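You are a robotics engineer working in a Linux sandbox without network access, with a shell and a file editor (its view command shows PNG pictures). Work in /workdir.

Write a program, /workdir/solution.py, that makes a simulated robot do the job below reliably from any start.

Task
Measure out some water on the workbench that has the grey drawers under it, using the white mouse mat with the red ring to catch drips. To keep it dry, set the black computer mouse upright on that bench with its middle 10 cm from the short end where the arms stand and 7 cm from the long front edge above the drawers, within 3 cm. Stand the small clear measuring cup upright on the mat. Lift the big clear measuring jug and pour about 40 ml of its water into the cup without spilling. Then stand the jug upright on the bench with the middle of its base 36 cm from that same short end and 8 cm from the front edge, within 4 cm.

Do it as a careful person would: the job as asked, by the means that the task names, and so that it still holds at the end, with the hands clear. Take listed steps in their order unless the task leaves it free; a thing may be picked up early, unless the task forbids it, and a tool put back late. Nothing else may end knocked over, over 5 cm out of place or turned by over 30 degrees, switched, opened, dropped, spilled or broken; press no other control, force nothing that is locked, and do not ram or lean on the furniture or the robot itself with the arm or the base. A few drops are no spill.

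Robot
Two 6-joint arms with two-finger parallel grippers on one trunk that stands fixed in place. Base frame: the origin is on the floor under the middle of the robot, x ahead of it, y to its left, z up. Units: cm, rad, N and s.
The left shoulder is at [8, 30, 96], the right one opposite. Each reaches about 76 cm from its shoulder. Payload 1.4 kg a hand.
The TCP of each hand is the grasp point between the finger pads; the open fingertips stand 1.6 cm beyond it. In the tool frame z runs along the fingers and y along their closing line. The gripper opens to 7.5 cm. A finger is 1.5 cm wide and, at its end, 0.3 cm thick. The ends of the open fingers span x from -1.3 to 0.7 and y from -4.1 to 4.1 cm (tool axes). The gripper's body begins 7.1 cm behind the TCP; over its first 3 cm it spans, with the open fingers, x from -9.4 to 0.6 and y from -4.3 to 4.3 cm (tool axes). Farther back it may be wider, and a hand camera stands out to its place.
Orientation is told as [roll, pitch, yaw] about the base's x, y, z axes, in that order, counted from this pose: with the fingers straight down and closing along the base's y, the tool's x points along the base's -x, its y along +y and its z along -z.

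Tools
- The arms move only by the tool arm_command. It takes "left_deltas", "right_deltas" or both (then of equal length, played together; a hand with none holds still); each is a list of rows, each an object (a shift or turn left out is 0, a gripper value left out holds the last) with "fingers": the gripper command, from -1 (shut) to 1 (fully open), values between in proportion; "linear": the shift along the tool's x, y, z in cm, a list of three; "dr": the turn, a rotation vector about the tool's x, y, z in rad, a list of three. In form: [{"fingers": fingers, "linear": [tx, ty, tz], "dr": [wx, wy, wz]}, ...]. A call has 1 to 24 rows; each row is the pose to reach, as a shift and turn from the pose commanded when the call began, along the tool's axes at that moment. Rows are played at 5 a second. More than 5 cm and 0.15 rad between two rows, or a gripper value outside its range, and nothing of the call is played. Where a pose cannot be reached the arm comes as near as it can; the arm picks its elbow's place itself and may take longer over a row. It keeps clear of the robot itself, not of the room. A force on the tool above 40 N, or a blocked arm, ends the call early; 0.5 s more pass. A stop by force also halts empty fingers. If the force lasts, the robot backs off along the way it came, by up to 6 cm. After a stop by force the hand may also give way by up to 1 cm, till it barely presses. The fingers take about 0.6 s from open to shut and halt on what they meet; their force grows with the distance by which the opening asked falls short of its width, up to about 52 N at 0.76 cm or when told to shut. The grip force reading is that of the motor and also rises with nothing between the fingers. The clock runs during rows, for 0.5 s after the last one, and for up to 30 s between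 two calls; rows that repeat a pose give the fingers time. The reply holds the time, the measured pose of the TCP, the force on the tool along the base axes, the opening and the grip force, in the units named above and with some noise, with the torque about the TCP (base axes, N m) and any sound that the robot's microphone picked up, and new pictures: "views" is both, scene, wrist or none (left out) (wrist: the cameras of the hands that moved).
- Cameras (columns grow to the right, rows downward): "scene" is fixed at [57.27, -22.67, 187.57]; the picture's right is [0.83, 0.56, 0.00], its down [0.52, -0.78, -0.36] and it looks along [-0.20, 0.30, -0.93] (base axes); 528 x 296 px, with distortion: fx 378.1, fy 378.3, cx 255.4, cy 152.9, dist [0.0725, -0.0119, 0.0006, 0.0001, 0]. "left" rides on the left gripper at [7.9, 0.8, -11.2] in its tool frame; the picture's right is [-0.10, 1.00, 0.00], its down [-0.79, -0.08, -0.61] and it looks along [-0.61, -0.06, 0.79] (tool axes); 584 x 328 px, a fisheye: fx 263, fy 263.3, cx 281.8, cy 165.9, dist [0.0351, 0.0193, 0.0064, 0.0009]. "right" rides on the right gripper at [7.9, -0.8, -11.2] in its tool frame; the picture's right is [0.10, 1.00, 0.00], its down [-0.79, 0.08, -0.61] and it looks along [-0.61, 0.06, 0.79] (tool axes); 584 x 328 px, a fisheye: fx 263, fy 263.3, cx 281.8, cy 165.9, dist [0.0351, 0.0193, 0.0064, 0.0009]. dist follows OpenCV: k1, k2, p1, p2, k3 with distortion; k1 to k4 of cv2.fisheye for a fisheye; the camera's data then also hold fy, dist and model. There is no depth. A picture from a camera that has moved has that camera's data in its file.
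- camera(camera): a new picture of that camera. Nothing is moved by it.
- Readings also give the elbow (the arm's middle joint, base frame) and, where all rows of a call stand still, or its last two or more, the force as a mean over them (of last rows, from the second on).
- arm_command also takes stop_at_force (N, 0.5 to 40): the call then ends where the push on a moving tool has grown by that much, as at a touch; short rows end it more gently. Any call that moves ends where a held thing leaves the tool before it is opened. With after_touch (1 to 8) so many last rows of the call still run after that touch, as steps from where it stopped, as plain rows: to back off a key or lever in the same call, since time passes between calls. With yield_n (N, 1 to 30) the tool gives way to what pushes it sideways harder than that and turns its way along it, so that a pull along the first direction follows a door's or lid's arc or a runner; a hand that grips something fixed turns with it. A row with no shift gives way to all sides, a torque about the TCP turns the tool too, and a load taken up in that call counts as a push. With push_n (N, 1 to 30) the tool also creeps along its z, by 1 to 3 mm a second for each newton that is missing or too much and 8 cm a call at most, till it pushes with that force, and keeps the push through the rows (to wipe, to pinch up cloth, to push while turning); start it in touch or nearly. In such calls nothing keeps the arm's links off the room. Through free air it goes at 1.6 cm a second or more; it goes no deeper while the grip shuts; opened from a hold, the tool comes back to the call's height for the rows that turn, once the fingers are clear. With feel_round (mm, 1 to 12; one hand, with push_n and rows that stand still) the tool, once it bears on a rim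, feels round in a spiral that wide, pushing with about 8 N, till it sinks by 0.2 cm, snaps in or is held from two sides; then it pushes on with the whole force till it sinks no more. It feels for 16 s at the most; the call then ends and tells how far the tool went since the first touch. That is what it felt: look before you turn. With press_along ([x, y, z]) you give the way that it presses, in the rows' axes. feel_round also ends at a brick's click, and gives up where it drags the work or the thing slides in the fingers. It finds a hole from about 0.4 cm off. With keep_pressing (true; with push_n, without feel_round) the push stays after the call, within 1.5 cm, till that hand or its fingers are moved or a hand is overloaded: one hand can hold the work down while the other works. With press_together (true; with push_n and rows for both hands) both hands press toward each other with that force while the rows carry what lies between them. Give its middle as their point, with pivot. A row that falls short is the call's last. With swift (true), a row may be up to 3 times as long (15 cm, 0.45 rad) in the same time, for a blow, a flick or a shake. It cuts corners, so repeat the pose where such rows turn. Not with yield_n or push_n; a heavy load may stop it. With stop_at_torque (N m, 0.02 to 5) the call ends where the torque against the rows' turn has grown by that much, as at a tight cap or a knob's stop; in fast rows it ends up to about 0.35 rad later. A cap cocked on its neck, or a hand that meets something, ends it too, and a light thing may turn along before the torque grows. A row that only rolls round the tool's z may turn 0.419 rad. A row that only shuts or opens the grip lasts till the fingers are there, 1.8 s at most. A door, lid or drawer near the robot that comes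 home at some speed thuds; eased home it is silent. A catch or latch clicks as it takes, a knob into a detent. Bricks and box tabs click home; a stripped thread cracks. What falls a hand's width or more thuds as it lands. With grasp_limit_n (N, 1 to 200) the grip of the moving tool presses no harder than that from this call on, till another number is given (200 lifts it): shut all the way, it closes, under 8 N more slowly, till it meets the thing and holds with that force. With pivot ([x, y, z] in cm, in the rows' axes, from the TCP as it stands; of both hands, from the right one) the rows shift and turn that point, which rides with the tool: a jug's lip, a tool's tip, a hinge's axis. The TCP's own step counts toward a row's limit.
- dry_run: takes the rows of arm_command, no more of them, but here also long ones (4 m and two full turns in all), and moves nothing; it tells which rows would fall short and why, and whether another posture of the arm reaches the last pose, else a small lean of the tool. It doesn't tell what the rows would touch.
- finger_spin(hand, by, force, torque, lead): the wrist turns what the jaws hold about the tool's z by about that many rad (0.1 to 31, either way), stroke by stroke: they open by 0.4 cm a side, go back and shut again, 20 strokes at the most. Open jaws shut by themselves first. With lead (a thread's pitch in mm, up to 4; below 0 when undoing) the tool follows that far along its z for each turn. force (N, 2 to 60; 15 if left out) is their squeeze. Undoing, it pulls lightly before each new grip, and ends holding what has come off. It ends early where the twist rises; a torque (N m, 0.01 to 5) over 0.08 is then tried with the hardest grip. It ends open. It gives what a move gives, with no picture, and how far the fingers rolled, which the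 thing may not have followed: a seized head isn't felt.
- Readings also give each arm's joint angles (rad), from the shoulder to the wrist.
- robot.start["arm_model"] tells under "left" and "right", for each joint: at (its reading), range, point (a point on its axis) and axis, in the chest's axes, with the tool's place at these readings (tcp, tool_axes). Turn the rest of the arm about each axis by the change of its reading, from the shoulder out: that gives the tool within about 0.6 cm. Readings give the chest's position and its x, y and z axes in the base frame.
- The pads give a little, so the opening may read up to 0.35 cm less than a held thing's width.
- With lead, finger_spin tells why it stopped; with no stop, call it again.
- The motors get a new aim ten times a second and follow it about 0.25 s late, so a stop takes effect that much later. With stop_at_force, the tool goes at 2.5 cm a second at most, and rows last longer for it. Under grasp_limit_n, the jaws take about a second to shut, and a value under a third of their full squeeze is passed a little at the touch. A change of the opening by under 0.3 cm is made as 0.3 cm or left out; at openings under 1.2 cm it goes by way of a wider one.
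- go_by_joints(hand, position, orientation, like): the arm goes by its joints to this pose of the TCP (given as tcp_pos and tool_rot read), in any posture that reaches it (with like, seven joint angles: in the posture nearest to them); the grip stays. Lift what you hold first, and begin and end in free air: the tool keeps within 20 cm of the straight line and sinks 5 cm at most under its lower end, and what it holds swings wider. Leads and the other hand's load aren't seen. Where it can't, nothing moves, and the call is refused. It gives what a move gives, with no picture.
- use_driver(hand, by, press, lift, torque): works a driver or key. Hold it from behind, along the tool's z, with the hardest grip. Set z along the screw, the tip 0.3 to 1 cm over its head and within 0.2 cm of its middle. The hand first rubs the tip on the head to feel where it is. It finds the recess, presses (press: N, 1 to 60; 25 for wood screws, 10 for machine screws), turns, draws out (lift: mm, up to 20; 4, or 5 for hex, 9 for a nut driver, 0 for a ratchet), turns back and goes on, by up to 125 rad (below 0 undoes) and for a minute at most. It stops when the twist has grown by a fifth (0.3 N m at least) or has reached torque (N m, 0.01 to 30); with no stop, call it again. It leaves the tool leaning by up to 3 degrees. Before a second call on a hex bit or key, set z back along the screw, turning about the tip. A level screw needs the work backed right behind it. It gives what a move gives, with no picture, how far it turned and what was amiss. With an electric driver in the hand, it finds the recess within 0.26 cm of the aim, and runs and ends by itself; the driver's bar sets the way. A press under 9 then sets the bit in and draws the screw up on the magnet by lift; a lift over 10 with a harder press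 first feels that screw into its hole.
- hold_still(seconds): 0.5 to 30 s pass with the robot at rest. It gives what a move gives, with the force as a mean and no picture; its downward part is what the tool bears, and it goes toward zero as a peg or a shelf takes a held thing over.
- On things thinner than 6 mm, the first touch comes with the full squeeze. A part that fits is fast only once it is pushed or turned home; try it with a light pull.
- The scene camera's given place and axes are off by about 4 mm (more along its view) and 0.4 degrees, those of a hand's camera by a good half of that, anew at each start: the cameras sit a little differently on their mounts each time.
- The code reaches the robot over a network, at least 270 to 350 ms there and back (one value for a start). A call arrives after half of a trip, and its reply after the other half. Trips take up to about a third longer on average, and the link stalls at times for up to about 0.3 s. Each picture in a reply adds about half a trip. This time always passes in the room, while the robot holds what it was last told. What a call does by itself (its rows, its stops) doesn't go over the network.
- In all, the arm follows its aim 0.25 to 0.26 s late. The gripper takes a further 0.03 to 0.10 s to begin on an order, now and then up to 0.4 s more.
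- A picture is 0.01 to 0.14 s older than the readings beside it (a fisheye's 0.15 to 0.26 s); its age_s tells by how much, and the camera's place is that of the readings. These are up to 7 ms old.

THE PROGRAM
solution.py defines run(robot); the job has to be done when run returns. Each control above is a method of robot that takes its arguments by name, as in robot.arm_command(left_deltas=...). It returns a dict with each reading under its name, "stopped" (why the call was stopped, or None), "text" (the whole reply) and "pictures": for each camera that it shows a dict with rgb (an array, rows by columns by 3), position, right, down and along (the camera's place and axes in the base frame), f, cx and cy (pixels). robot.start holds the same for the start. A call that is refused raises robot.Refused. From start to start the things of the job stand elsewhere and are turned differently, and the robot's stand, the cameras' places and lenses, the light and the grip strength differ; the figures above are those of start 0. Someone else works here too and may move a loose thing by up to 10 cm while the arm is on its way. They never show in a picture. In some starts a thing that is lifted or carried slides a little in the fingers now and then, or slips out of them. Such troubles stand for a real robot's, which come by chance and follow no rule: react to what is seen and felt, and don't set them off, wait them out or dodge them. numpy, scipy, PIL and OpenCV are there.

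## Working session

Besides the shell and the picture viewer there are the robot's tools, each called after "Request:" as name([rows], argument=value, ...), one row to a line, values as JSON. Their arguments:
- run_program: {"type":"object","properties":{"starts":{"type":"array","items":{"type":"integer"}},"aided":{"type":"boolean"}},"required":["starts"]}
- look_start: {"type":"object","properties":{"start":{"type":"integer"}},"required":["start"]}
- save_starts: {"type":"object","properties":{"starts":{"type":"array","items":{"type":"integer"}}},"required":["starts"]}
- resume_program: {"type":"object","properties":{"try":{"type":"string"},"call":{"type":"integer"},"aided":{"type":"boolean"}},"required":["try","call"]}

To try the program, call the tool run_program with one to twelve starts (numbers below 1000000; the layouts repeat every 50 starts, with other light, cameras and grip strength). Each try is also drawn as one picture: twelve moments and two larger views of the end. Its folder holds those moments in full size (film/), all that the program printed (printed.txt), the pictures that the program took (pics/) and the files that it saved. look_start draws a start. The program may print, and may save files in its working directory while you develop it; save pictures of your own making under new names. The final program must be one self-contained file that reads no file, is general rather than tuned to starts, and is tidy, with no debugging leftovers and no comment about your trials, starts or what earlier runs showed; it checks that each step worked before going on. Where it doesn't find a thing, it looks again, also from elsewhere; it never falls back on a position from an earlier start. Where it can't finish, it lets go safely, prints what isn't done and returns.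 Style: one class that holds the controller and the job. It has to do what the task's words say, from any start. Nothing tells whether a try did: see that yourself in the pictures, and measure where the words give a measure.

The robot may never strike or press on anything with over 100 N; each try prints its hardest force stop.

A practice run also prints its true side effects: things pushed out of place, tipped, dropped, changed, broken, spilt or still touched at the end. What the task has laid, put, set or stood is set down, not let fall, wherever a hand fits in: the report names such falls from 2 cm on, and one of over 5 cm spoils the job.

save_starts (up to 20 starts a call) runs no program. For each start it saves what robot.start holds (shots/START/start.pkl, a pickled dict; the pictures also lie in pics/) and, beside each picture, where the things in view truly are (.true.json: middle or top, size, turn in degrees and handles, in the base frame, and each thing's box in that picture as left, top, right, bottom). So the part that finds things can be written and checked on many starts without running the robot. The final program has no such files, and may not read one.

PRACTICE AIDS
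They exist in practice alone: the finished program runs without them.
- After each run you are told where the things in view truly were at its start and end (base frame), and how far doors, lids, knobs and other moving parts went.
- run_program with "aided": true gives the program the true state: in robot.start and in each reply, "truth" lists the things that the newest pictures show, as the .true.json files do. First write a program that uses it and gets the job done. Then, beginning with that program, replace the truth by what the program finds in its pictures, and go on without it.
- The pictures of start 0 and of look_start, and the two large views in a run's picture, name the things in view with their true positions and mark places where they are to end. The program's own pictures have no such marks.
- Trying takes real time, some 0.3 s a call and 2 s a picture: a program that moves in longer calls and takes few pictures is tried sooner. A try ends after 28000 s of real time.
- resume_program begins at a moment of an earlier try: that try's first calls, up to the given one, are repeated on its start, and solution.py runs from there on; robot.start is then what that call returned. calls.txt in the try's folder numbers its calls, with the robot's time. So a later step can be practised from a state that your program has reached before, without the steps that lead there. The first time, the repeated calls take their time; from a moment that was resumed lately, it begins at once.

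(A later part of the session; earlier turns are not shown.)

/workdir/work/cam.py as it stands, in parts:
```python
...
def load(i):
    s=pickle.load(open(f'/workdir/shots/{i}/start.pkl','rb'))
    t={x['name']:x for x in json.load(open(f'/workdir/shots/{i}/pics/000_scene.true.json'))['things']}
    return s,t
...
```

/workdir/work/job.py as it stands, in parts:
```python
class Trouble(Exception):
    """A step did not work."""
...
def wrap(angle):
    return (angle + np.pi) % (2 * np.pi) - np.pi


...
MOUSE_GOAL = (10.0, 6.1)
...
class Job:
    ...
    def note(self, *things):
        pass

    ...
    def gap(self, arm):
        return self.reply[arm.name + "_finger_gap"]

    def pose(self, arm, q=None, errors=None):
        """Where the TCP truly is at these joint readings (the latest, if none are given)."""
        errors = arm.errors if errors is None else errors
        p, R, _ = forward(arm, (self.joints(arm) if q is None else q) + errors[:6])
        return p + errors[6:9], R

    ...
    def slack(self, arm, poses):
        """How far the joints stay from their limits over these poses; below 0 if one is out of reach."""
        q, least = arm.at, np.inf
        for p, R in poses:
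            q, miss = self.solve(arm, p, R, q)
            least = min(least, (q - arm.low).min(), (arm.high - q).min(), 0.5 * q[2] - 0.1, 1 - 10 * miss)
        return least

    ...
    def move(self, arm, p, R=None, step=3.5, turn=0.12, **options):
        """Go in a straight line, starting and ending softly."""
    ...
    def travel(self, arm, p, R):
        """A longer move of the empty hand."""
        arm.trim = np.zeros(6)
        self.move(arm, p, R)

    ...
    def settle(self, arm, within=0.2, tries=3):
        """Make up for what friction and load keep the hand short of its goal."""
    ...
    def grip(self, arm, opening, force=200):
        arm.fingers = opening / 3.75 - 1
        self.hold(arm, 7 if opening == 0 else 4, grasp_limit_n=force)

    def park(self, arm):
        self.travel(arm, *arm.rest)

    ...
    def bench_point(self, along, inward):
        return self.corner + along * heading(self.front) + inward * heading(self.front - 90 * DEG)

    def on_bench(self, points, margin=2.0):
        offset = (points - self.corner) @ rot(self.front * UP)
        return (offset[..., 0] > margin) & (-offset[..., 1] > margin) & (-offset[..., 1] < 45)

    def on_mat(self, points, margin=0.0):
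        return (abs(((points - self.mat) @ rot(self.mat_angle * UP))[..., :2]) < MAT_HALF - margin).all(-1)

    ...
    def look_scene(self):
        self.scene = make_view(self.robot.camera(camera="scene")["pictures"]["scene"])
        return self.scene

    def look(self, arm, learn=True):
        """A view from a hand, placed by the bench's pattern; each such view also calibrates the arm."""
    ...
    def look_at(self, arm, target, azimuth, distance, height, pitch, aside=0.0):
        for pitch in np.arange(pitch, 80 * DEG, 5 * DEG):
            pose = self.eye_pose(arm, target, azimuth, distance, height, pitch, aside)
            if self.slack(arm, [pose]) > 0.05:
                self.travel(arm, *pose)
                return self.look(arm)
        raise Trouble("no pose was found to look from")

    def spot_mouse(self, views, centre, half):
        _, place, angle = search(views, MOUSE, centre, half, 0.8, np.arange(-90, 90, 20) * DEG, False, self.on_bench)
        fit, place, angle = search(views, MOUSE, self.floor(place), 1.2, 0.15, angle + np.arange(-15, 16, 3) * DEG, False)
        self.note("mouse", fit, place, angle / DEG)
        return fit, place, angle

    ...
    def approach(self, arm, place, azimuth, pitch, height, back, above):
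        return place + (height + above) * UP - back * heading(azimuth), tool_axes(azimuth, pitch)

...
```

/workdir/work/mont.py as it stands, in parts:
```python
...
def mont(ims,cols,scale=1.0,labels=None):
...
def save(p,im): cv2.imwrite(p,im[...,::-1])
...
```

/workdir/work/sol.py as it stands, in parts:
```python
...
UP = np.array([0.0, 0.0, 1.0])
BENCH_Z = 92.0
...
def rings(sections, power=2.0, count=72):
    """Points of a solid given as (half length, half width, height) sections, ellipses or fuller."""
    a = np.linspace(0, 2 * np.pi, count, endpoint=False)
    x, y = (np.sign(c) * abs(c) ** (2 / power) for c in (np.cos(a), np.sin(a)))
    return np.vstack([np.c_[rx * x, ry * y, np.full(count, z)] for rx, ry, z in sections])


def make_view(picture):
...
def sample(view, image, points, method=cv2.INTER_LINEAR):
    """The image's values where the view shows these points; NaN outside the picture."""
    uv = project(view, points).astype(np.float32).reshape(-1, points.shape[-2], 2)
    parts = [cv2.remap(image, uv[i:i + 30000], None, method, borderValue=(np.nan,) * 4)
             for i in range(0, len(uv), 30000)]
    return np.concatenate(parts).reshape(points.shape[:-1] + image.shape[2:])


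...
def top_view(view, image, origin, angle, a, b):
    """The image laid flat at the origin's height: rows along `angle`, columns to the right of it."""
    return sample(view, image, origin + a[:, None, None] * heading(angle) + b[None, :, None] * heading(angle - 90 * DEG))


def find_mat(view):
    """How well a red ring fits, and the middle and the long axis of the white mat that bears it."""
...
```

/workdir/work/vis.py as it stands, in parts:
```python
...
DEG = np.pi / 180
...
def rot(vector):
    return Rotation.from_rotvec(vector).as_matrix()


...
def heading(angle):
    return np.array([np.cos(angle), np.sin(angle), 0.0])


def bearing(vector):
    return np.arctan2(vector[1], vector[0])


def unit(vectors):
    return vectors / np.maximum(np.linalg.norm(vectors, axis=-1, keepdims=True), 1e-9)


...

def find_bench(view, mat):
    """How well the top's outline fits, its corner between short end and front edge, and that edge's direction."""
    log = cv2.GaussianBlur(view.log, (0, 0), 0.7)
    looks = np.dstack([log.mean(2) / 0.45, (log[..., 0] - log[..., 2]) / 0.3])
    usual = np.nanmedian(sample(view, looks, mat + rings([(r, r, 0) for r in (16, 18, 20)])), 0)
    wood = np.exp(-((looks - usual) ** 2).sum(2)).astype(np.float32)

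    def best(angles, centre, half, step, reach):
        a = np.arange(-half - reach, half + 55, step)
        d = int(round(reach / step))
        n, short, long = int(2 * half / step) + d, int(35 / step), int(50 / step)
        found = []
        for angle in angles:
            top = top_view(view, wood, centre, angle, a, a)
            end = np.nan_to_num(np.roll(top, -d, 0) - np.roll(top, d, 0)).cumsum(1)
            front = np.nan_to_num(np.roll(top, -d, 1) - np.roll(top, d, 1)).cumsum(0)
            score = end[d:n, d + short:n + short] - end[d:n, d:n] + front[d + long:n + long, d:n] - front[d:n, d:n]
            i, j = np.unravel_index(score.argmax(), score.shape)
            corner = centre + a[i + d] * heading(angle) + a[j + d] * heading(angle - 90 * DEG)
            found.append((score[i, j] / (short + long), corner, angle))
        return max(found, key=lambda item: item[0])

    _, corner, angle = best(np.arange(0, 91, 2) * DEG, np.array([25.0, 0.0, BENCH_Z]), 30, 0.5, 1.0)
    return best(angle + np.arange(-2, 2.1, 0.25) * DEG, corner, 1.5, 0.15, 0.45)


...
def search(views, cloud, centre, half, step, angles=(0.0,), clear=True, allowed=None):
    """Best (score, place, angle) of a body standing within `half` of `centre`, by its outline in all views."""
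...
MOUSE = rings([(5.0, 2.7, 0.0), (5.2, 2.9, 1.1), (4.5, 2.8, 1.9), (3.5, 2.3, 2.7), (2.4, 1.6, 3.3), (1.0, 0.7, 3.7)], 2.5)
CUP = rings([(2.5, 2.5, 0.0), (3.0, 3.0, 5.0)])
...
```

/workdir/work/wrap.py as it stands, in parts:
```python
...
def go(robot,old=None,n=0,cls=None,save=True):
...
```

```bash
cd /workdir/work; cat job.py
```

```text
class Trouble(Exception):
    """A step did not work."""


def tool_axes(azimuth, pitch):
    """Tool pose whose fingers lean from straight down by `pitch` toward `azimuth` and close level."""
    return rot(azimuth * UP) @ rot([0, -pitch, 0]) @ FINGERS_DOWN


def jug_axes(spout, tilt):
    return rot(spout * UP) @ rot([0, tilt, 0])


def wrap(angle):
    return (angle + np.pi) % (2 * np.pi) - np.pi


def forward(arm, q):
    """The TCP's place and axes at these joint angles, and the Jacobian there."""
    turns = Rotation.from_rotvec(arm.axes * (q - arm.at)[:, None]).as_matrix()
    R, t, points, axes = np.eye(3), np.zeros(3), [], []
    for point, axis, turn in zip(arm.points, arm.axes, turns):
        points.append(R @ point + t)
        axes.append(R @ axis)
        t, R = t + R @ (point - turn @ point), R @ turn
    p = R @ arm.tcp + t
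    return p, R @ arm.tool, np.vstack([np.cross(axes, p - np.array(points)).T, np.transpose(axes)])


def inverse(arm, p, R, q):
    """Joint angles for a pose, found from `q`, and by how much they miss it."""
    scale = np.repeat([1.0, 20.0], 3)
    for _ in range(60):
        at, axes, jacobian = forward(arm, q)
        error = scale * np.r_[p - at, rotvec(R @ axes.T)]
        if np.linalg.norm(error) < 0.003:
            break
        jacobian = scale[:, None] * jacobian
        step = np.linalg.solve(jacobian.T @ jacobian + np.eye(6), jacobian.T @ error)
        q = np.clip(q + step * min(1, 0.4 / (abs(step).max() + 1e-9)), arm.low, arm.high)
    return q, np.linalg.norm(error)


def jug_water(volume, R):
    """For the jug turned by R: the middle of its water, and how far the lip stands above the surface."""
    height = JUG_CELLS @ R[2]
    level = np.partition(height, int(volume / JUG_CELL))[int(volume / JUG_CELL)]
    return JUG_CELLS[height <= level].mean(0), JUG_LIP @ R[2] - level


def jug_cells():
    cells = np.random.default_rng(0).uniform([-6, -6, 0.25], [6, 6, 14.5], (60000, 3))
    return cells[np.hypot(cells[:, 0], cells[:, 1]) < jug_radius(cells[:, 2]) - 0.15], 144 * 14.25 / len(cells)


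FINGERS_DOWN = np.diag([-1.0, 1.0, -1.0])
JOINTS = [0, 1, 3, 4, 5, 6]
STIFFNESS = np.array([8000, 8000, 8000, 1000, 1000, 1000])
ERROR_SPREAD = np.r_[np.array([0.6, 0.7, 0.5, 2.8, 1.6, 1.7]) * DEG, 0.6, 0.6, 0.15, [0.2] * 3, [0.28 * DEG] * 3]
CAMERA_CORNER = np.array([9.4, 0.0, -12.0])
JUG_LIP = np.array([7.15, 0.0, 14.5])
JUG_CELLS, JUG_CELL = jug_cells()
JUG_WEIGHT = 1.8
WANTED_ML = 40.0
MOUSE_GOAL = (10.0, 6.1)
JUG_GOAL = (36.0, 7.1)


def cup_volume(level):
    """Millilitres in the cup when the water stands this high above its foot."""
    depth = max(level - 0.2, 0.0)
    low, high = 2.4, 2.4 + 0.1 * depth
    return np.pi * depth * (low * low + low * high + high * high) / 3


def water_profile(view, empty, cup):
    """How much the cup's far wall has changed since the view of the empty cup, height by height."""
    centre = project(view, cup + 2 * UP)
    size = int(7 * view.f[0] / np.linalg.norm(cup - view.p))
    before, now = (np.dstack([cv2.getRectSubPix(np.ascontiguousarray(v.log[..., i]), (2 * size, 2 * size), tuple(centre))
                              for i in range(3)]) for v in (empty, view))
    return before, now


class Job:
    def __init__(self, robot):
        self.robot = robot
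        self.reply = robot.start
        self.left, self.right = (self.make_arm(name) for name in ("left", "right"))
        self.scene = make_view(robot.start["pictures"]["scene"])

    def note(self, *things):
        pass

    # ---- arms ----

    def make_arm(self, name):
        start = self.robot.start
        model, chest = start["arm_model"][name], np.array(start["chest position"])
        limits = np.array(model["range"])[JOINTS]
        arm = SimpleNamespace(
            name=name, at=np.array(model["at"])[JOINTS], low=limits[:, 0], high=limits[:, 1],
            points=np.array(model["point"])[JOINTS] + chest, axes=unit(np.array(model["axis"])[JOINTS]),
            tcp=np.array(model["tcp"]) + chest, tool=Rotation.from_matrix(np.transpose(model["tool_axes"])).as_matrix(),
            errors=np.zeros(15), sightings=[], trim=np.zeros(6), fingers=1.0, load=None)
        arm.goal = self.joints(arm)
        arm.command = p, R = forward(arm, arm.goal)[:2]
        camera = make_view(start["pictures"][name])
        arm.mount = (camera.p - p) @ R, R.T @ camera.R
        arm.rest = np.array([30.0, arm.points[0, 1], 106.0]), tool_axes(0, 25 * DEG)
        return arm

    def joints(self, arm):
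        return np.array(self.reply[arm.name + "_joint angles"])[JOINTS]

    def gap(self, arm):
        return self.reply[arm.name + "_finger_gap"]

    def pose(self, arm, q=None, errors=None):
        """Where the TCP truly is at these joint readings (the latest, if none are given)."""
        errors = arm.errors if errors is None else errors
        p, R, _ = forward(arm, (self.joints(arm) if q is None else q) + errors[:6])
        return p + errors[6:9], R

    def camera_pose(self, arm, q, errors):
        p, R = self.pose(arm, q, errors)
        return p + R @ (arm.mount[0] + errors[9:12]), R @ rot(errors[12:]) @ arm.mount[1]

    def solve(self, arm, p, R, near):
        """The joint readings at which the TCP truly has this pose, and by how much they miss it."""
        q, miss = inverse(arm, p - arm.errors[6:9], R, near + arm.errors[:6])
        return q - arm.errors[:6], miss

    def slack(self, arm, poses):
        """How far the joints stay from their limits over these poses; below 0 if one is out of reach."""
        q, least = arm.at, np.inf
        for p, R in poses:
            q, miss = self.solve(arm, p, R, q)
            least = min(least, (q - arm.low).min(), (arm.high - q).min(), 0.5 * q[2] - 0.1, 1 - 10 * miss)
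        return least

    def sag(self, arm, q):
        """What must be added to the joints' aims to bear the jug."""
        if arm.load is None:
            return np.zeros(6)
        _, R, jacobian = forward(arm, q + arm.errors[:6])
        load = arm.load
        middle, _ = jug_water(load.volume, R @ load.R)
        water = 0.00981 * load.volume
        moment = R @ (water * (load.p + load.R @ middle) + JUG_WEIGHT * (load.p + load.R @ [-0.8, 0, 6.5]))
        return jacobian.T @ np.r_[(water + JUG_WEIGHT) * UP, np.cross(moment, UP)] / STIFFNESS

    def send(self, arm, aims, **options):
        """Play these joint aims as rows, with more put between where they lie far apart."""
        poses, (p0, R0) = [], arm.command
        for q in aims:
            p, R, _ = forward(arm, q)
            turn = rotvec(R0.T @ R)
            n = int(max(np.linalg.norm(p - p0) / 4.8, np.linalg.norm(turn) / 0.14)) + 1
            poses += [(p0 + (p - p0) * k / n, R0 @ rot(turn * k / n)) for k in range(1, n + 1)]
            p0, R0 = p, R
        while poses:
            part, poses, (p0, R0) = poses[:24], poses[24:], arm.command
            rows = [{"fingers": arm.fingers, "linear": ((p - p0) @ R0).tolist(), "dr": rotvec(R0.T @ R).tolist()}
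                    for p, R in part]
            extras = {k: v for k, v in options.items() if k != "views" or not poses}
            self.reply = self.robot.arm_command(**{arm.name + "_deltas": rows}, **extras)
            arm.command = part[-1]
            if self.reply["stopped"]:
                arm.goal = self.joints(arm)
                arm.command = forward(arm, arm.goal)[:2]
                raise Trouble(f"the {arm.name} arm was stopped: {self.reply['stopped']}")

    def follow(self, arm, poses, still=0, **options):
        aims = []
        for p, R in poses:
            arm.goal, _ = self.solve(arm, p, R, arm.goal)
            aims.append(arm.goal + self.sag(arm, arm.goal) + arm.trim)
        self.send(arm, aims + aims[-1:] * still, **options)

    def move(self, arm, p, R=None, step=3.5, turn=0.12, **options):
        """Go in a straight line, starting and ending softly."""
        p0, R0 = self.pose(arm, arm.goal)
        change = np.zeros(3) if R is None else rotvec(R0.T @ R)
        n = int(1.3 * max(np.linalg.norm(p - p0) / step, np.linalg.norm(change) / turn)) + 1
        shares = np.arange(1, n + 1) / n
        shares = shares - 0.3 * np.sin(2 * np.pi * shares) / (2 * np.pi)
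        self.follow(arm, [(p0 + (p - p0) * s, R0 @ rot(change * s)) for s in shares], **options)

    def travel(self, arm, p, R):
        """A longer move of the empty hand."""
        arm.trim = np.zeros(6)
        self.move(arm, p, R)

    def hold(self, arm, rows=1, **options):
        self.send(arm, [arm.goal + self.sag(arm, arm.goal) + arm.trim] * rows, **options)

    def settle(self, arm, within=0.2, tries=3):
        """Make up for what friction and load keep the hand short of its goal."""
        for _ in range(tries):
            (p, R), (goal, axes) = self.pose(arm), self.pose(arm, arm.goal)
            if np.linalg.norm(p - goal) < within and np.linalg.norm(rotvec(R @ axes.T)) < 0.08 * within:
                return
            arm.trim = arm.trim + 0.9 * np.clip(arm.goal - self.joints(arm), -0.06, 0.06)
            self.hold(arm, 2)

    def grip(self, arm, opening, force=200):
        arm.fingers = opening / 3.75 - 1
        self.hold(arm, 7 if opening == 0 else 4, grasp_limit_n=force)

    def park(self, arm):
        self.travel(arm, *arm.rest)

    # ---- seeing ----

    def survey(self):
        """Find the mat and the bench in the scene view, which then serves as the map for the hand cameras."""
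        fit, mat, angle = find_mat(self.scene)
        if fit < 0.4:
            raise Trouble("the mat was not found")
        self.mat, self.mat_angle = mat, angle
        fit, self.corner, self.front = find_bench(self.scene, mat)
        if fit < 0.2:
            raise Trouble("the bench's edges were not found")
        self.map = self.scene

    def bench_point(self, along, inward):
        return self.corner + along * heading(self.front) + inward * heading(self.front - 90 * DEG)

    def on_bench(self, points, margin=2.0):
        offset = (points - self.corner) @ rot(self.front * UP)
        return (offset[..., 0] > margin) & (-offset[..., 1] > margin) & (-offset[..., 1] < 45)

    def on_mat(self, points, margin=0.0):
        return (abs(((points - self.mat) @ rot(self.mat_angle * UP))[..., :2]) < MAT_HALF - margin).all(-1)

    def floor(self, point):
        return np.r_[point[:2], MAT_Z if self.on_mat(point) else BENCH_Z]

    def surface(self, eye, rays):
        """Where these rays meet the mat or the bench, and which of them do."""
        run = rays / np.minimum(rays[..., 2:], -1e-3)
        high, low = eye + run * (MAT_Z - eye[2]), eye + run * (BENCH_Z - eye[2])
        points = np.where(self.on_mat(high)[..., None], high, low)
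        return points, (rays[..., 2] < -0.12) & (np.linalg.norm(points - eye, axis=-1) < 70) & self.on_bench(points, 0.7)

    def look_scene(self):
        self.scene = make_view(self.robot.camera(camera="scene")["pictures"]["scene"])
        return self.scene

    def look(self, arm, learn=True):
        """A view from a hand, placed by the bench's pattern; each such view also calibrates the arm."""
        self.hold(arm, 2, views="wrist")
        view, q = make_view(self.reply["pictures"][arm.name]), self.joints(arm)
        view.p, view.R = guess = self.camera_pose(arm, q, arm.errors)
        information = register(view, self.map, self.surface) if learn else None
        self.note("look", arm.name, getattr(view, "agree", None), view.p - guess[0], rotvec(view.R @ guess[1].T) / DEG, view)
        if information is not None:
            spread = 2.5 * np.linalg.inv(information) + np.diag(np.repeat([0.05, 0.001], 3) ** 2)
            arm.sightings.append((q, view.p, view.R, np.linalg.inv(np.linalg.cholesky(spread))))
            self.calibrate(arm)
        return view

    def calibrate(self, arm):
        """Fit the joints' offsets, the map's shift and the camera's mount to all placed views of this hand."""
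        def misfit(scaled):
            parts = [scaled]
            for q, p, R, weight in arm.sightings:
                eye, axes = self.camera_pose(arm, q, scaled * ERROR_SPREAD)
                parts.append(weight @ np.r_[p - eye, rotvec(R @ axes.T)])
            return np.concatenate(parts)

        arm.errors = least_squares(misfit, arm.errors / ERROR_SPREAD, loss="soft_l1", f_scale=3, max_nfev=12).x * ERROR_SPREAD

    def eye_pose(self, arm, target, azimuth, distance, height, pitch, aside=0.0):
        """Pose that puts the hand's camera before a target, with the fingers turned aside by an angle."""
        R = tool_axes(azimuth + aside, pitch)
        eye = np.r_[(target - distance * heading(azimuth))[:2], BENCH_Z + height]
        return eye - R @ arm.mount[0], R

    def look_at(self, arm, target, azimuth, distance, height, pitch, aside=0.0):
        for pitch in np.arange(pitch, 80 * DEG, 5 * DEG):
            pose = self.eye_pose(arm, target, azimuth, distance, height, pitch, aside)
            if self.slack(arm, [pose]) > 0.05:
                self.travel(arm, *pose)
                return self.look(arm)
        raise Trouble("no pose was found to look from")

    def spot_mouse(self, views, centre, half):
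        _, place, angle = search(views, MOUSE, centre, half, 0.8, np.arange(-90, 90, 20) * DEG, False, self.on_bench)
        fit, place, angle = search(views, MOUSE, self.floor(place), 1.2, 0.15, angle + np.arange(-15, 16, 3) * DEG, False)
        self.note("mouse", fit, place, angle / DEG)
        return fit, place, angle

    # ---- mouse and cup ----

    def approach(self, arm, place, azimuth, pitch, height, back, above):
        return place + (height + above) * UP - back * heading(azimuth), tool_axes(azimuth, pitch)

    def choose_pitch(self, arm, stops, height, least):
        """The steepest fingers with which the hand reaches all these (place, azimuth) stops."""
        for pitch in np.arange(least, 58, 3) * DEG:
            poses = [self.approach(arm, place, azimuth, pitch, height, back, above)
                     for place, azimuth in stops for back, above in ((7, 5.5), (0, 2), (0, 0))]
            if self.slack(arm, poses) > 0.06:
                return pitch
        return None

    def take(self, arm, place, azimuth, pitch, height, force, widths):
        """From just before a thing, put the fingers round it, grip it and lift it a little."""
        self.move(arm, *self.approach(arm, place, azimuth, pitch, height, 4.5, 3.5), step=2)
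        self.settle(arm, 0.3)
        self.move(arm, *self.approach(arm, place, azimuth, pitch, height, 2, 1.2), step=1.2)
        self.settle(arm)
        self.move(arm, *self.approach(arm, place, azimuth, pitch, height, 0, 0), step=1.0)
        self.settle(arm, 0.25, 2)
        self.grip(arm, 0, force)
        self.note("taken", self.gap(arm), self.pose(arm)[0] - place)
        self.check_held(arm, widths)
        held = self.pose(arm)[0][2] - place[2]
        self.move(arm, *self.approach(arm, place, azimuth, pitch, height, 0, 1.8), step=0.8)
        self.settle(arm, 0.4)
        self.check_held(arm, widths)
        return held

    def check_held(self, arm, widths):
        if not widths[0] < self.gap(arm) < widths[1]:
            raise Trouble(f"the {arm.name} hand does not hold its thing")

    def put(self, arm, goal, azimuth, pitch, held, widths):
        """Carry the held thing to its goal, lower it till it stands and let go."""
        self.move(arm, *self.approach(arm, goal, azimuth, pitch, held, 0, 1.8), step=1.6, turn=0.06)
        self.check_held(arm, widths)
        self.settle(arm, 0.3)
        self.move(arm, *self.approach(arm, goal, azimuth, pitch, held, 0, -0.3), step=0.5)
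        if self.pose(arm)[0][2] > goal[2] + held + 0.1:
            self.settle(arm, 0.3, 1)
        self.note("put", self.gap(arm), self.pose(arm)[0] - goal, held)
        self.check_held(arm, widths)
        self.let_go(arm)

    def let_go(self, arm):
        self.grip(arm, 7.5)
        p, R = self.pose(arm, arm.goal)
        back = -unit(R[:, 2] * [1, 1, 0])
        self.move(arm, p + 5 * back + 6 * UP, step=1.5)

    def shift_mouse(self):
        arm, goal, widths = self.left, self.bench_point(*MOUSE_GOAL), (4.3, 6.8)
        for attempt in range(5):
            fit, place, angle = self.spot_mouse([self.scene], self.bench_point(28, 20), 28)
            if fit > 0.2 and np.linalg.norm((place - goal)[:2]) < 1.3:
                return
            outward = bearing(place - arm.points[0])
            angle = outward + wrap(2 * (angle - outward)) / 2
            view = self.look_at(arm, place, outward, 27, 20, 25 * DEG)
            fit, place, angle = self.spot_mouse([self.scene, view], place, 3)
            angle = outward + wrap(2 * (angle - outward)) / 2
            pitch = self.choose_pitch(arm, [(place, angle), (goal, angle)], 2.3, 30)
            self.travel(arm, *self.approach(arm, place, angle, pitch, 2.3, 7, 5.5))
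            fit, near, _ = search([self.look(arm)], MOUSE, place, 1.5, 0.1, [angle], False)
            self.note("mouse near", fit, near - place)
            place = near - 0.7 * heading(angle) * ((near - place) @ heading(angle))
            held = self.take(arm, place, angle, pitch, 2.3, 20, widths)
            self.put(arm, goal, angle, pitch, held, widths)
            self.park(arm)
            self.look_scene()
        raise Trouble("the mouse is not in its place")

    def shift_cup(self):
        arm, widths = self.right, (4.6, 6.6)
        mouse = self.bench_point(*MOUSE_GOAL)

        def free(points):
            return self.on_bench(points) & ~self.on_mat(points, -2.5) & (np.linalg.norm(points - mouse, axis=1) > 7)

        view = self.look_at(arm, self.bench_point(5, 24), self.front, 22, 18, 20 * DEG)
        fit, place, _ = search([self.scene, view], CUP, self.bench_point(15, 22), 22, 0.6, allowed=free)
        self.note("cup", fit, place)
        goal = self.mat
        angle, end = bearing(place - arm.points[0]), bearing(goal - arm.points[0])
        pitch = self.choose_pitch(arm, [(place, angle), (goal, end)], 3.1, 35)
        self.travel(arm, *self.approach(arm, place, angle, pitch, 3.1, 7.5, 5))
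        fit, near, _ = search([self.look(arm)], CUP, place, 1.5, 0.1)
        self.note("cup near", fit, near - place)
        held = self.take(arm, near, angle, pitch, 3.1, 10, widths)
        self.put(arm, goal, end, pitch, held, widths)
        self.cup = goal

    # ---- jug ----

    def spot_jug(self):
        """The jug's foot, the direction of its spout and the millilitres in it."""
        arm = self.left

        def free(points):
            return self.on_bench(points, 4) & ~self.on_mat(points, -2)

        fit, axis, _ = search([self.scene], water_disc(5), self.bench_point(40, 16), 24, 0.6, allowed=free)
        self.note("jug scene", fit, axis)
        arm.fingers = -1.0
        across = self.front - 90 * DEG
        views = [self.look_at(arm, axis, across + turn * DEG, distance, height, pitch * DEG, aside * DEG)
                 for turn, distance, height, pitch, aside in ((42, 30, 20, 40, -25), (22, 28, 17, 45, 28), (0, 27, 14, 52, 33))]
        _, axis, _ = search(views, JUG, axis, 4, 0.5)
        levels = np.arange(2, 11, 0.1)
        for _ in range(2):
            level = levels[np.argmax([search(views, water_disc(z), axis, 0, 0.1)[0] for z in levels])]
            fit, axis, _ = search(views, water_disc(level), axis, 0.6, 0.1)
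        angles = np.arange(-180, 180, 0.5) * DEG
        scores = np.mean([handle_scores(view, axis, angles) for view in views], 0)
        volume = JUG_CELL * (JUG_CELLS[:, 2] < level).sum()
        self.note("jug", fit, axis, level, volume, scores.max(), angles[scores.argmax()] / DEG, views)
        return axis, wrap(angles[scores.argmax()] + np.pi), volume

    def hand_for(self, load, foot, R):
        """The TCP's pose when the held jug has this foot and these axes."""
        axes = R @ load.R.T
        return foot - axes @ load.p, axes

    def pour_pose(self, load, spout, tilt):
        """The TCP's pose with the jug's lip over the cup, as low as the jug's foot allows."""
        R = jug_axes(spout, tilt)
        drop = (JUG_LIP - [5, 0, 0]) @ R[2]
        clear = np.interp(tilt, [25 * DEG, 45 * DEG], [7.5, 3.0])
        lip = self.cup - 0.6 * heading(spout) + max(drop + clear, 9.7) * UP
        return self.hand_for(load, lip - R @ JUG_LIP, R)

    def take_jug(self):
        arm = self.left
        axis, spout, volume = self.spot_jug()
        side = np.sign(wrap(spout - bearing(axis - arm.points[0])))
        azimuth, R = spout - side * 90 * DEG, jug_axes(spout, 0)
        best = None
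        for pitch in np.arange(66, 91, 4) * DEG:
            axes = tool_axes(azimuth, pitch)
            height = max(8.2, 1.0 - CAMERA_CORNER @ axes[2])
            at = axis + R @ [-HANDLE_REACH, 0, height] + 0.4 * heading(azimuth)
            load = SimpleNamespace(p=(axis - at) @ axes, R=axes.T @ R, volume=volume)
            slack = self.slack(arm, [(at - 8 * heading(azimuth) + UP, axes), (at, axes), (at + 2.5 * UP, axes)])
            pours = []
            for pour in self.front + (np.arange(-35, 1, 5) if side > 0 else np.arange(-115, -175, -5)) * DEG:
                pours.append(self.slack(arm, [self.pour_pose(load, pour, t * DEG) for t in (0, 25, 45, 65)]))
                if pours[-1] > 0.15:
                    break
            self.note("plan", pitch / DEG, slack, pour / DEG, np.array(pours))
            if best is None or min(slack, pours[-1]) > best[0]:
                best = min(slack, pours[-1]), at, axes, load, pour
            if best[0] > 0.12:
                break
        _, at, axes, load, self.spout = best
        arm.fingers = 3.4 / 3.75 - 1
        self.travel(arm, at - 8 * heading(azimuth) + UP, axes)
        self.settle(arm, 0.4)
        view = self.look(arm)
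        self.note("jug near", search([view], JUG, axis, 1.5, 0.1), search([self.look_scene()], water_disc(5), axis, 1.5, 0.1), axis)
        for back in (4, 2, 0):
            self.move(arm, at - back * heading(azimuth), axes, step=1.0)
            self.settle(arm, 0.2, 2)
        self.grip(arm, 0)
        self.check_held(arm, (0.6, 1.8))
        p, axes = self.pose(arm)
        load.p, load.R = (axis - p) @ axes, axes.T @ R
        self.note("jug taken", self.gap(arm), p - at, load, self.look(arm, False))
        arm.goal, arm.trim, arm.load = self.joints(arm), np.zeros(6), load
        sag = self.sag(arm, arm.goal)
        self.send(arm, [arm.goal + sag * share for share in np.linspace(0.1, 0.9, 8)])
        self.move(arm, p + 2.5 * UP, axes, step=0.5)
        self.settle(arm, 0.5)
        self.stand = self.front + (0 if side > 0 else np.pi)
        self.move(arm, *self.hand_for(load, self.bench_point(*JUG_GOAL) + 7.8 * UP, jug_axes(self.stand, 0)), step=1.2, turn=0.04)
        self.settle(arm, 0.5)
        self.check_held(arm, (0.6, 1.8))

    def tilt_jug(self, start, end, step, **options):
        arm = self.left
        tilts = np.linspace(start, end, int(abs(end - start) / step) + 2)[1:]
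        self.follow(arm, [self.pour_pose(arm.load, self.spout, tilt) for tilt in tilts], **options)

    def pour(self):
        arm, load = self.left, self.left.load
        tilts = np.arange(20, 85, 0.25) * DEG
        brim = next(t for t in tilts if jug_water(load.volume, jug_axes(0, t))[1] < 0)
        self.note("brim", brim / DEG)
        self.move(arm, *self.pour_pose(load, self.spout, 0), step=1.5, turn=0.05)
        self.settle(arm, 0.6)
        tilt = 0
        for end in (25 * DEG, brim - 14 * DEG, brim - 6 * DEG):
            self.tilt_jug(tilt, end, 2 * DEG)
            self.settle(arm, 0.3)
            tilt = end
            self.hold(arm, 2, views="both")
            self.note("tilted", tilt / DEG, self.pose(arm), self.look(self.right, False))
        rest = tilt
        self.tilt_jug(tilt, brim - 2 * DEG, 0.7 * DEG)
        tilt = brim - 2 * DEG
        for _ in range(12):
            self.tilt_jug(tilt, tilt + 0.4 * DEG, 0.5 * DEG)
            tilt += 0.4 * DEG
            self.note("step", tilt / DEG, self.pose(arm), make_view(self.robot.camera(camera="right")["pictures"]["right"]))
        self.tilt_jug(tilt, rest, 2.5 * DEG, still=8)
        self.note("back", tilt / DEG, self.pose(arm), self.look(self.right, False))
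        load.volume -= WANTED_ML
        self.tilt_jug(rest, 0, 2.5 * DEG)
        self.settle(arm, 0.6)

    def put_jug(self):
        arm, load = self.left, self.left.load
        goal, R = self.bench_point(*JUG_GOAL), jug_axes(self.stand, 0)
        self.move(arm, *self.hand_for(load, goal + 7.8 * UP, R), step=1.5, turn=0.05)
        self.settle(arm, 0.5)
        self.move(arm, *self.hand_for(load, goal + 1.5 * UP, R), step=1.0)
        self.settle(arm, 0.4)
        self.move(arm, *self.hand_for(load, goal - 0.3 * UP, R), step=0.4)
        extra = self.sag(arm, arm.goal) + arm.trim
        self.send(arm, [arm.goal + extra * share for share in np.linspace(0.9, 0, 10)])
        arm.load, arm.goal, arm.trim = None, self.joints(arm), np.zeros(6)
        self.note("jug put", self.pose(arm))
        self.grip(arm, 3.4)
        p, axes = self.pose(arm, arm.goal)
        self.move(arm, p - 9 * unit(axes[:, 2] * [1, 1, 0]), step=1.0)
        self.move(arm, p - 14 * unit(axes[:, 2] * [1, 1, 0]) + 6 * UP, step=2.5)

    def run(self):
        self.survey()
        for arm in (self.left, self.right):
            self.park(arm)
        self.shift_mouse()
        self.shift_cup()
        self.right.fingers = -1.0
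        self.watch = self.look_at(self.right, self.cup, self.front + 10 * DEG, 21, 10.5, 45 * DEG, -27 * DEG)
        self.note("watch", search([self.watch], CUP, self.cup, 1.5, 0.1), self.cup)
        self.look_scene()
        self.take_jug()
        self.pour()
        self.put_jug()
        self.note("after", self.look(self.right, False))
        self.note("after", self.spot_jug())
        for arm in (self.left, self.right):
            self.park(arm)


def run(robot):
    Job(robot).run()
```

```bash
cd /workdir/work; cat wrap.py mk.py lg.py show.py; ls; ls /workdir /workdir/runs 2>/dev/null | head -60
```

```text
import pickle,traceback,time,numpy as np,sol
from types import SimpleNamespace
np.set_printoptions(precision=2,suppress=True,linewidth=250)
class Proxy:
    """logs calls; replays the first n calls from an earlier log"""
    def __init__(s,robot,old=None,n=0):
        s.r=robot; s.old=old; s.n=n; s.calls=[]; s.start=old['start'] if old else robot.start
        s.Refused=getattr(robot,'Refused',RuntimeError)
    def __getattr__(s,name):
        def f(**kw):
            k=len(s.calls)
            if k<s.n:
                assert s.old['calls'][k][0]==name,(k,name,s.old['calls'][k][0]); rep=s.old['calls'][k][2]
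            elif s.r is None: raise StopIteration
            else: rep=getattr(s.r,name)(**kw)
            s.calls.append((name,kw,rep)); return rep
        return f
def isview(x): return isinstance(x,SimpleNamespace) and hasattr(x,'rgb')
def strip(x):
    if isview(x): return SimpleNamespace(**{k:v for k,v in vars(x).items() if k not in('log','lit')})
    if isinstance(x,(list,tuple)): return type(x)(strip(y) for y in x)
    if isinstance(x,SimpleNamespace): return SimpleNamespace(**vars(x))
    return x
def fmt(x):
    if isview(x): return ''
    if isinstance(x,(list,tuple)): return ' '.join(fmt(y) for y in x)
    if isinstance(x,SimpleNamespace): return ''
    if isinstance(x,np.ndarray) and x.ndim>1: return ''
    if isinstance(x,(float,np.floating)): return f'{x:.2f}'
    return str(x)
def go(robot,old=None,n=0,cls=None,save=True):
    if old: old=pickle.load(open(f'/workdir/runs/{old}/log.pkl','rb'))
    P=Proxy(robot,old,n); notes=[]; lines=[]
    class J(cls or sol.Job):
        def note(s,*a):
            notes.append((len(P.calls),)+strip(a)); lines.append(f"{len(P.calls)} t{s.reply.get('time',0):.0f} "+fmt(a))
    j=None
    try: j=J(P); j.run()
    except StopIteration: pass
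    except Exception: lines.append(traceback.format_exc()); print(lines[-1][-400:])
    if save:
        open('notes.txt','w').write('\n'.join(lines)+'\n')
        pickle.dump(dict(start=P.start,calls=P.calls,notes=notes),open('log.pkl','wb'))
    return j,notes,lines
open('/workdir/work/sol.py','w').write(open('/workdir/work/vis.py').read()+'\n\n'+open('/workdir/work/job.py').read())
import pickle,glob,sys,numpy as np
np.set_printoptions(precision=2,suppress=True,linewidth=250)
def rd(x): return sorted(glob.glob('/workdir/runs/'+x))[-1]
def L(x): return pickle.load(open(rd(x)+'/log.pkl','rb'))
def T(rep,n):
    for t in rep.get('truth',[]):
        if t['name']==n: return t
def calls(x,a=0,b=999):
    for k,(n,kw,r) in enumerate(L(x)['calls']):
        if not a<=k<=b: continue
        if n!='arm_command': print(k+1,n,kw); continue
        h='left' if 'left_deltas' in kw else 'right'; rows=kw[h+'_deltas']
        print(k+1,h[0],len(rows),f"t{r['time']:.0f}",np.array(r[h+'_tcp_pos']),'gap',r[h+'_finger_gap'],r[h+'_grasp_force'],'F',r[h+'_force'],r['stopped'] or '',list(r.get('pictures',{})))
if __name__=='__main__':
    calls(sys.argv[1],*map(int,sys.argv[2:]))
import sys
from lg import *; from mont import *
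ims=[];lab=[]
for k,(n,kw,r) in enumerate(L(sys.argv[1])['calls']):
    for n,p in r.get('pictures',{}).items():
        ims.append(p['rgb'][::-1,::-1] if n!='scene' else p['rgb']);lab.append(f'{k+1} {n}')
sel=[int(x) for x in sys.argv[2:]]
if sel: idx=[i for i,l in enumerate(lab) if int(l.split()[0]) in sel]
else: idx=range(min(12,len(ims)))
print(lab)
save('/workdir/work/a.png',mont([ims[i] for i in idx],3,1,[lab[i] for i in idx]))
__pycache__
a.png
c5.pkl
cam.py
dev.py
j.png
job.py
kin.py
lg.py
loc.py
m0.png
m1.png
m2.png
m3.png
m4.png
mk.py
mont.py
reg.pkl
show.py
sol.py
sv.pkl
sv.py
sv2.pkl
sv2.py
t.png
t1.py
t2.py
t3.py
t4.py
t5.py
t6.py
t7.py
tv1.py
tv2.py
tv3.py
tv4.py
vis.py
wrap.py
/workdir:
pics
runs
shots
solution.py
start0
work

/workdir/runs:
002_start1
005_start0
006_start0
007_start0
008_start0
009_start0
010_start1
010_start12
010_start13
010_start17
010_start22
010_start27
010_start3
010_start39
010_start4
010_start5
010_start6
010_start7
011_start0
011_start12
```

```bash
cd /workdir/work; cat mont.py; cat > tw.py <<'E'
import pickle,numpy as np,cv2
from sol import *
from mont import *
ims=[]
for i in (0,12,5,22,31,47):
    s=pickle.load(open(f'/workdir/shots/{i}/start.pkl','rb'))
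    v=make_view(s['pictures']['scene']); f,mat,ang=find_mat(v)
    log = cv2.GaussianBlur(v.log, (0, 0), 0.7)
    looks = np.dstack([log.mean(2) / 0.45, (log[..., 0] - log[..., 2]) / 0.3])
    usual = np.nanmedian(sample(v, looks, mat + rings([(r, r, 0) for r in (16, 18, 20)])), 0)
    wood = np.exp(-((looks - usual) ** 2).sum(2)).astype(np.float32)
    a=np.arange(85,15,-0.25); b=np.arange(-35,40,0.25)
    t=np.nan_to_num(top_view(v,v.rgb.astype(np.float32),BENCH_Z*UP,0,a,b)).astype(np.uint8)
    w=np.nan_to_num(top_view(v,wood,BENCH_Z*UP,0,a,b))
    ims.append(np.hstack([t,np.dstack([w*255]*3).astype(np.uint8)]))
save('a.png',mont(ims,2,1))
E
python tw.py
```

```text
import pickle,sys,numpy as np,cv2
def mont(ims,cols,scale=1.0,labels=None):
    ims=[cv2.resize(i,None,fx=scale,fy=scale,interpolation=cv2.INTER_CUBIC if scale>1 else cv2.INTER_AREA) for i in ims]
    h=max(i.shape[0] for i in ims); w=max(i.shape[1] for i in ims)
    rows=(len(ims)+cols-1)//cols
    out=np.zeros((rows*h,cols*w,3),np.uint8)
    for k,i in enumerate(ims):
        i=np.ascontiguousarray(i)
        if labels: cv2.putText(i,str(labels[k]),(3,16),0,0.55,(255,255,0),2)
        out[k//cols*h:k//cols*h+i.shape[0],k%cols*w:k%cols*w+i.shape[1]]=i
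    return out
def save(p,im): cv2.imwrite(p,im[...,::-1])
if __name__=='__main__':
    for b in range(5):
        ids=range(b*12,b*12+12)
        save(f'work/m{b}.png',mont([pickle.load(open(f'shots/{i}/start.pkl','rb'))['pictures']['scene']['rgb'] for i in ids],3,1,list(ids)))
```

View /workdir/work/a.png

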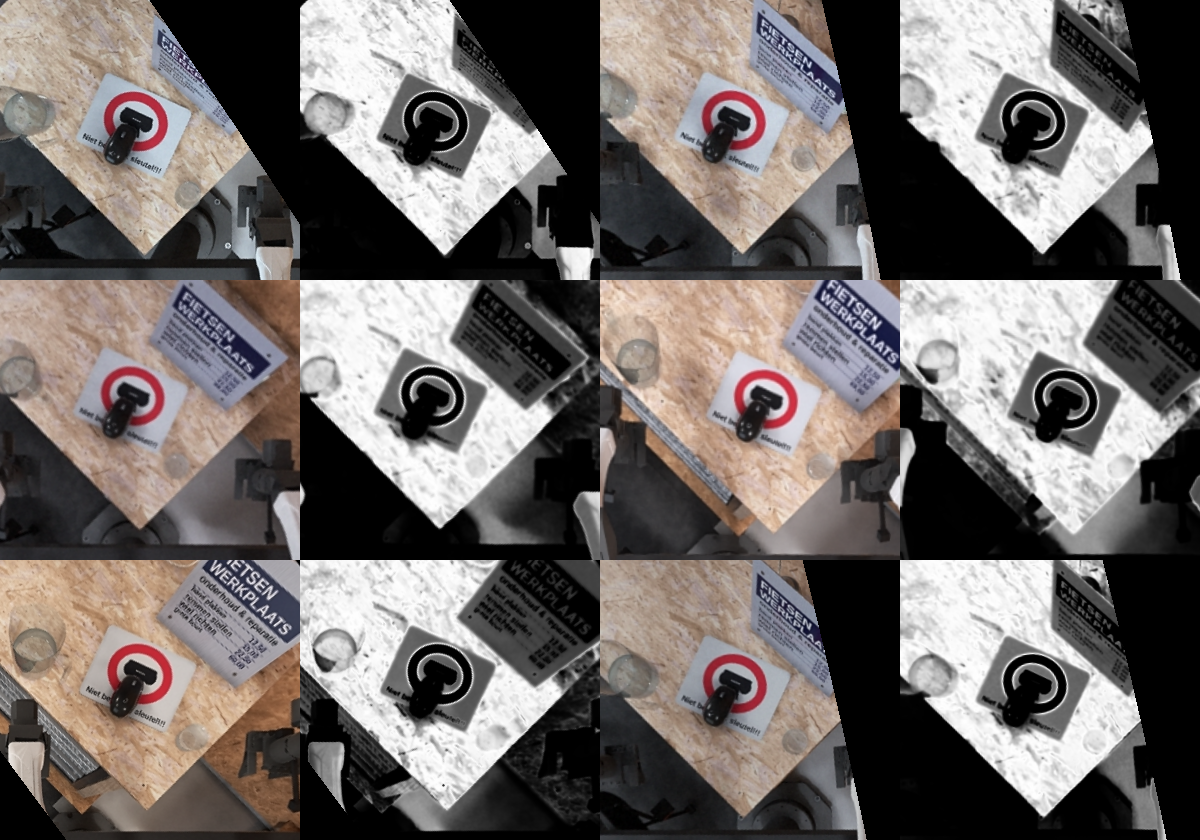

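```bash
cd /workdir/work; python - <<'E'
s=open('vis.py').read()
s=s.replace('''def find_bench(view, mat):
    """How well the top's outline fits, its corner between short end and front edge, and that edge's direction."""
    log = cv2.GaussianBlur(view.log, (0, 0), 0.7)
    looks = np.dstack([log.mean(2) / 0.45, (log[..., 0] - log[..., 2]) / 0.3])
    usual = np.nanmedian(sample(view, looks, mat + rings([(r, r, 0) for r in (16, 18, 20)])), 0)
    wood = np.exp(-((looks - usual) ** 2).sum(2)).astype(np.float32)
''','''def wood_likeness(view, mat):
    """Image that is near 1 where the picture looks like the bench round the mat."""
    log = cv2.GaussianBlur(view.log, (0, 0), 0.7)
    looks = np.dstack([log.mean(2) / 0.45, (log[..., 0] - log[..., 2]) / 0.3])
    usual = np.nanmedian(sample(view, looks, mat + rings([(r, r, 0) for r in (16, 18, 20)])), 0)
    return np.exp(-((looks - usual) ** 2).sum(2)).astype(np.float32)


def find_bench(view, wood):
    """How well the top's outline fits, its corner between short end and front edge, and that edge's direction."""
''')
open('vis.py','w').write(s)
s=open('job.py').read()
s=s.replace('''        self.mat, self.mat_angle = mat, angle
        fit, self.corner, self.front = find_bench(self.scene, mat)
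        if fit < 0.2:
            raise Trouble("the bench's edges were not found")
        self.map = self.scene
''','''        self.mat, self.mat_angle = mat, angle
        self.wood = wood_likeness(self.scene, mat)
        fit, self.corner, self.front = find_bench(self.scene, self.wood)
        if fit < 0.2:
            raise Trouble("the bench's edges were not found")
        self.map = self.scene
''')
a=s.index('    def choose_pitch'); b=s.index('    # ---- jug ----')
s=s[:a]+'''    def crowding(self, place, azimuth):
        """The share of the open fingers' way to this place that other things take up."""
        way = np.array([[x, side * y, 0] for x in np.arange(-4, 3.1, 0.5) for y in (3.5, 4.2, 4.9, 5.6) for side in (-1, 1)])
        way = way @ rot(azimuth * UP).T + place
        other = sample(self.map, self.wood, way) < 0.5
        return (other & self.on_bench(way, 1) & ~self.on_mat(way, -1)).mean()

    def choose_pitch(self, arm, stops, height, least):
        """The steepest fingers with which the hand reaches all these (place, azimuth) stops."""
        for pitch in np.arange(least, 58, 3) * DEG:
            poses = [self.approach(arm, place, azimuth, pitch, height, back, above)
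                     for place, azimuth in stops for back, above in ((7, 5.5), (0, 2), (0, 0))]
            if self.slack(arm, poses) > 0.06:
                return pitch
        return None

    def take(self, arm, place, azimuth, pitch, height, force, widths):
        """From just before a thing, put the fingers round it, grip it and lift it a little."""
        self.move(arm, *self.approach(arm, place, azimuth, pitch, height, 4.5, 3.5), step=2)
        self.settle(arm, 0.3)
        self.move(arm, *self.approach(arm, place, azimuth, pitch, height, 2, 1.2), step=1.2)
        self.settle(arm)
        self.move(arm, *self.approach(arm, place, azimuth, pitch, height, 0, 0), step=1.0)
        self.settle(arm, 0.25, 2)
        self.grip(arm, 0, force)
        self.note("taken", self.gap(arm), self.pose(arm)[0] - place)
        self.check_held(arm, widths)
        held = self.pose(arm)[0][2] - place[2]
        self.move(arm, *self.approach(arm, place, azimuth, pitch, height, 0, 1.4), step=0.8)
        self.settle(arm, 0.4)
        self.check_held(arm, widths)
        return held

    def check_held(self, arm, widths):
        if not widths[0] < self.gap(arm) < widths[1]:
            raise Trouble(f"the {arm.name} hand does not hold its thing")

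    def put(self, arm, goal, azimuth, pitch, held, widths):
        """Carry the held thing to its goal, lower it till it stands and let go."""
        self.move(arm, *self.approach(arm, goal, azimuth, pitch, held, 0, 1.4), step=1.6, turn=0.06)
        self.check_held(arm, widths)
        self.settle(arm, 0.3)
        self.move(arm, *self.approach(arm, goal, azimuth, pitch, held, 0, -0.3), step=0.5)
        if self.pose(arm)[0][2] > goal[2] + held + 0.1:
            self.settle(arm, 0.3, 1)
        self.note("put", self.gap(arm), self.pose(arm)[0] - goal, held)
        self.check_held(arm, widths)
        self.let_go(arm)

    def let_go(self, arm):
        self.grip(arm, 7.5)
        p, R = self.pose(arm, arm.goal)
        back = -unit(R[:, 2] * [1, 1, 0])
        self.move(arm, p + 5 * back + 6 * UP, step=1.5)

    def persist(self, step, arm, tries=6):
        """Run a step, and again after a fresh look at the bench, till it finds its work done."""
        for _ in range(tries):
            try:
                if step(arm):
                    return
            except Trouble as trouble:
                self.note("trouble", str(trouble))
                self.let_go(arm)
            self.park(arm)
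            self.look_scene()
        raise Trouble(f"{step.__name__} did not succeed")

    def shift_mouse(self, arm):
        goal, widths = self.bench_point(*MOUSE_GOAL), (4.3, 6.8)
        fit, place, angle = self.spot_mouse([self.scene], self.bench_point(28, 20), 28)
        if fit > 0.2 and np.linalg.norm((place - goal)[:2]) < 1.3:
            return True
        outward = bearing(place - arm.points[0])
        view = self.look_at(arm, place, outward, 27, 20, 25 * DEG)
        fit, place, angle = self.spot_mouse([self.scene, view], place, 3)
        if fit < 0.2:
            raise Trouble("the mouse is not where it was")
        angle = outward + wrap(2 * (angle - outward)) / 2
        pitch = self.choose_pitch(arm, [(place, angle), (goal, angle)], 2.3, 30)
        self.travel(arm, *self.approach(arm, place, angle, pitch, 2.3, 7, 5.5))
        fit, near, _ = search([self.look(arm)], MOUSE, place, 1.5, 0.1, [angle], False)
        self.note("mouse near", fit, near - place)
        if fit < 0.25 or abs(near - place).max() > 1.4:
            raise Trouble("the mouse is not where it was")
        place = near - 0.7 * heading(angle) * ((near - place) @ heading(angle))
        held = self.take(arm, place, angle, pitch, 2.3, 20, widths)
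        self.put(arm, goal, angle, pitch, held, widths)

    def shift_cup(self, arm):
        widths = (4.6, 6.6)
        mouse = self.bench_point(*MOUSE_GOAL)

        def free(points):
            return self.on_bench(points) & ~self.on_mat(points, -2.0) & (np.linalg.norm(points - mouse, axis=1) > 6)

        view = self.look_at(arm, self.bench_point(5, 24), self.front, 22, 18, 20 * DEG)
        fit, place, _ = search([self.scene, view], CUP, self.bench_point(15, 22), 22, 0.6, allowed=free)
        self.note("cup", fit, place)
        goal = self.mat
        outward, end = bearing(place - arm.points[0]), bearing(goal - arm.points[0])
        angles = outward + np.arange(-75, 76, 15) * DEG
        for angle in sorted(angles, key=lambda a: self.crowding(place, a) + 0.02 * abs(a - outward)):
            pitch = self.choose_pitch(arm, [(place, angle), (goal, end)], 3.1, 35)
            if pitch:
                break
        self.note("cup way", angle / DEG, outward / DEG, pitch / DEG, self.crowding(place, angle))
        self.travel(arm, *self.approach(arm, place, angle, pitch, 3.1, 7.5, 5))
        fit, near, _ = search([self.look(arm)], CUP, place, 1.5, 0.1)
        self.note("cup near", fit, near - place)
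        if fit < 0.3 or abs(near - place).max() > 1.4:
            raise Trouble("the cup is not where it was")
        held = self.take(arm, near, angle, pitch, 3.1, 10, widths)
        self.put(arm, goal, end, pitch, held, widths)
        self.cup = goal
        return True

'''+s[b:]
s=s.replace('''        self.shift_mouse()
        self.shift_cup()
''','''        self.persist(self.shift_mouse, self.left)
        self.persist(self.shift_cup, self.right)
''')
open('job.py','w').write(s)
E
python mk.py; cat ../solution.py
```

```text
import sys
sys.path.insert(0,'/workdir/work')
import wrap
def run(robot): wrap.go(robot)
```

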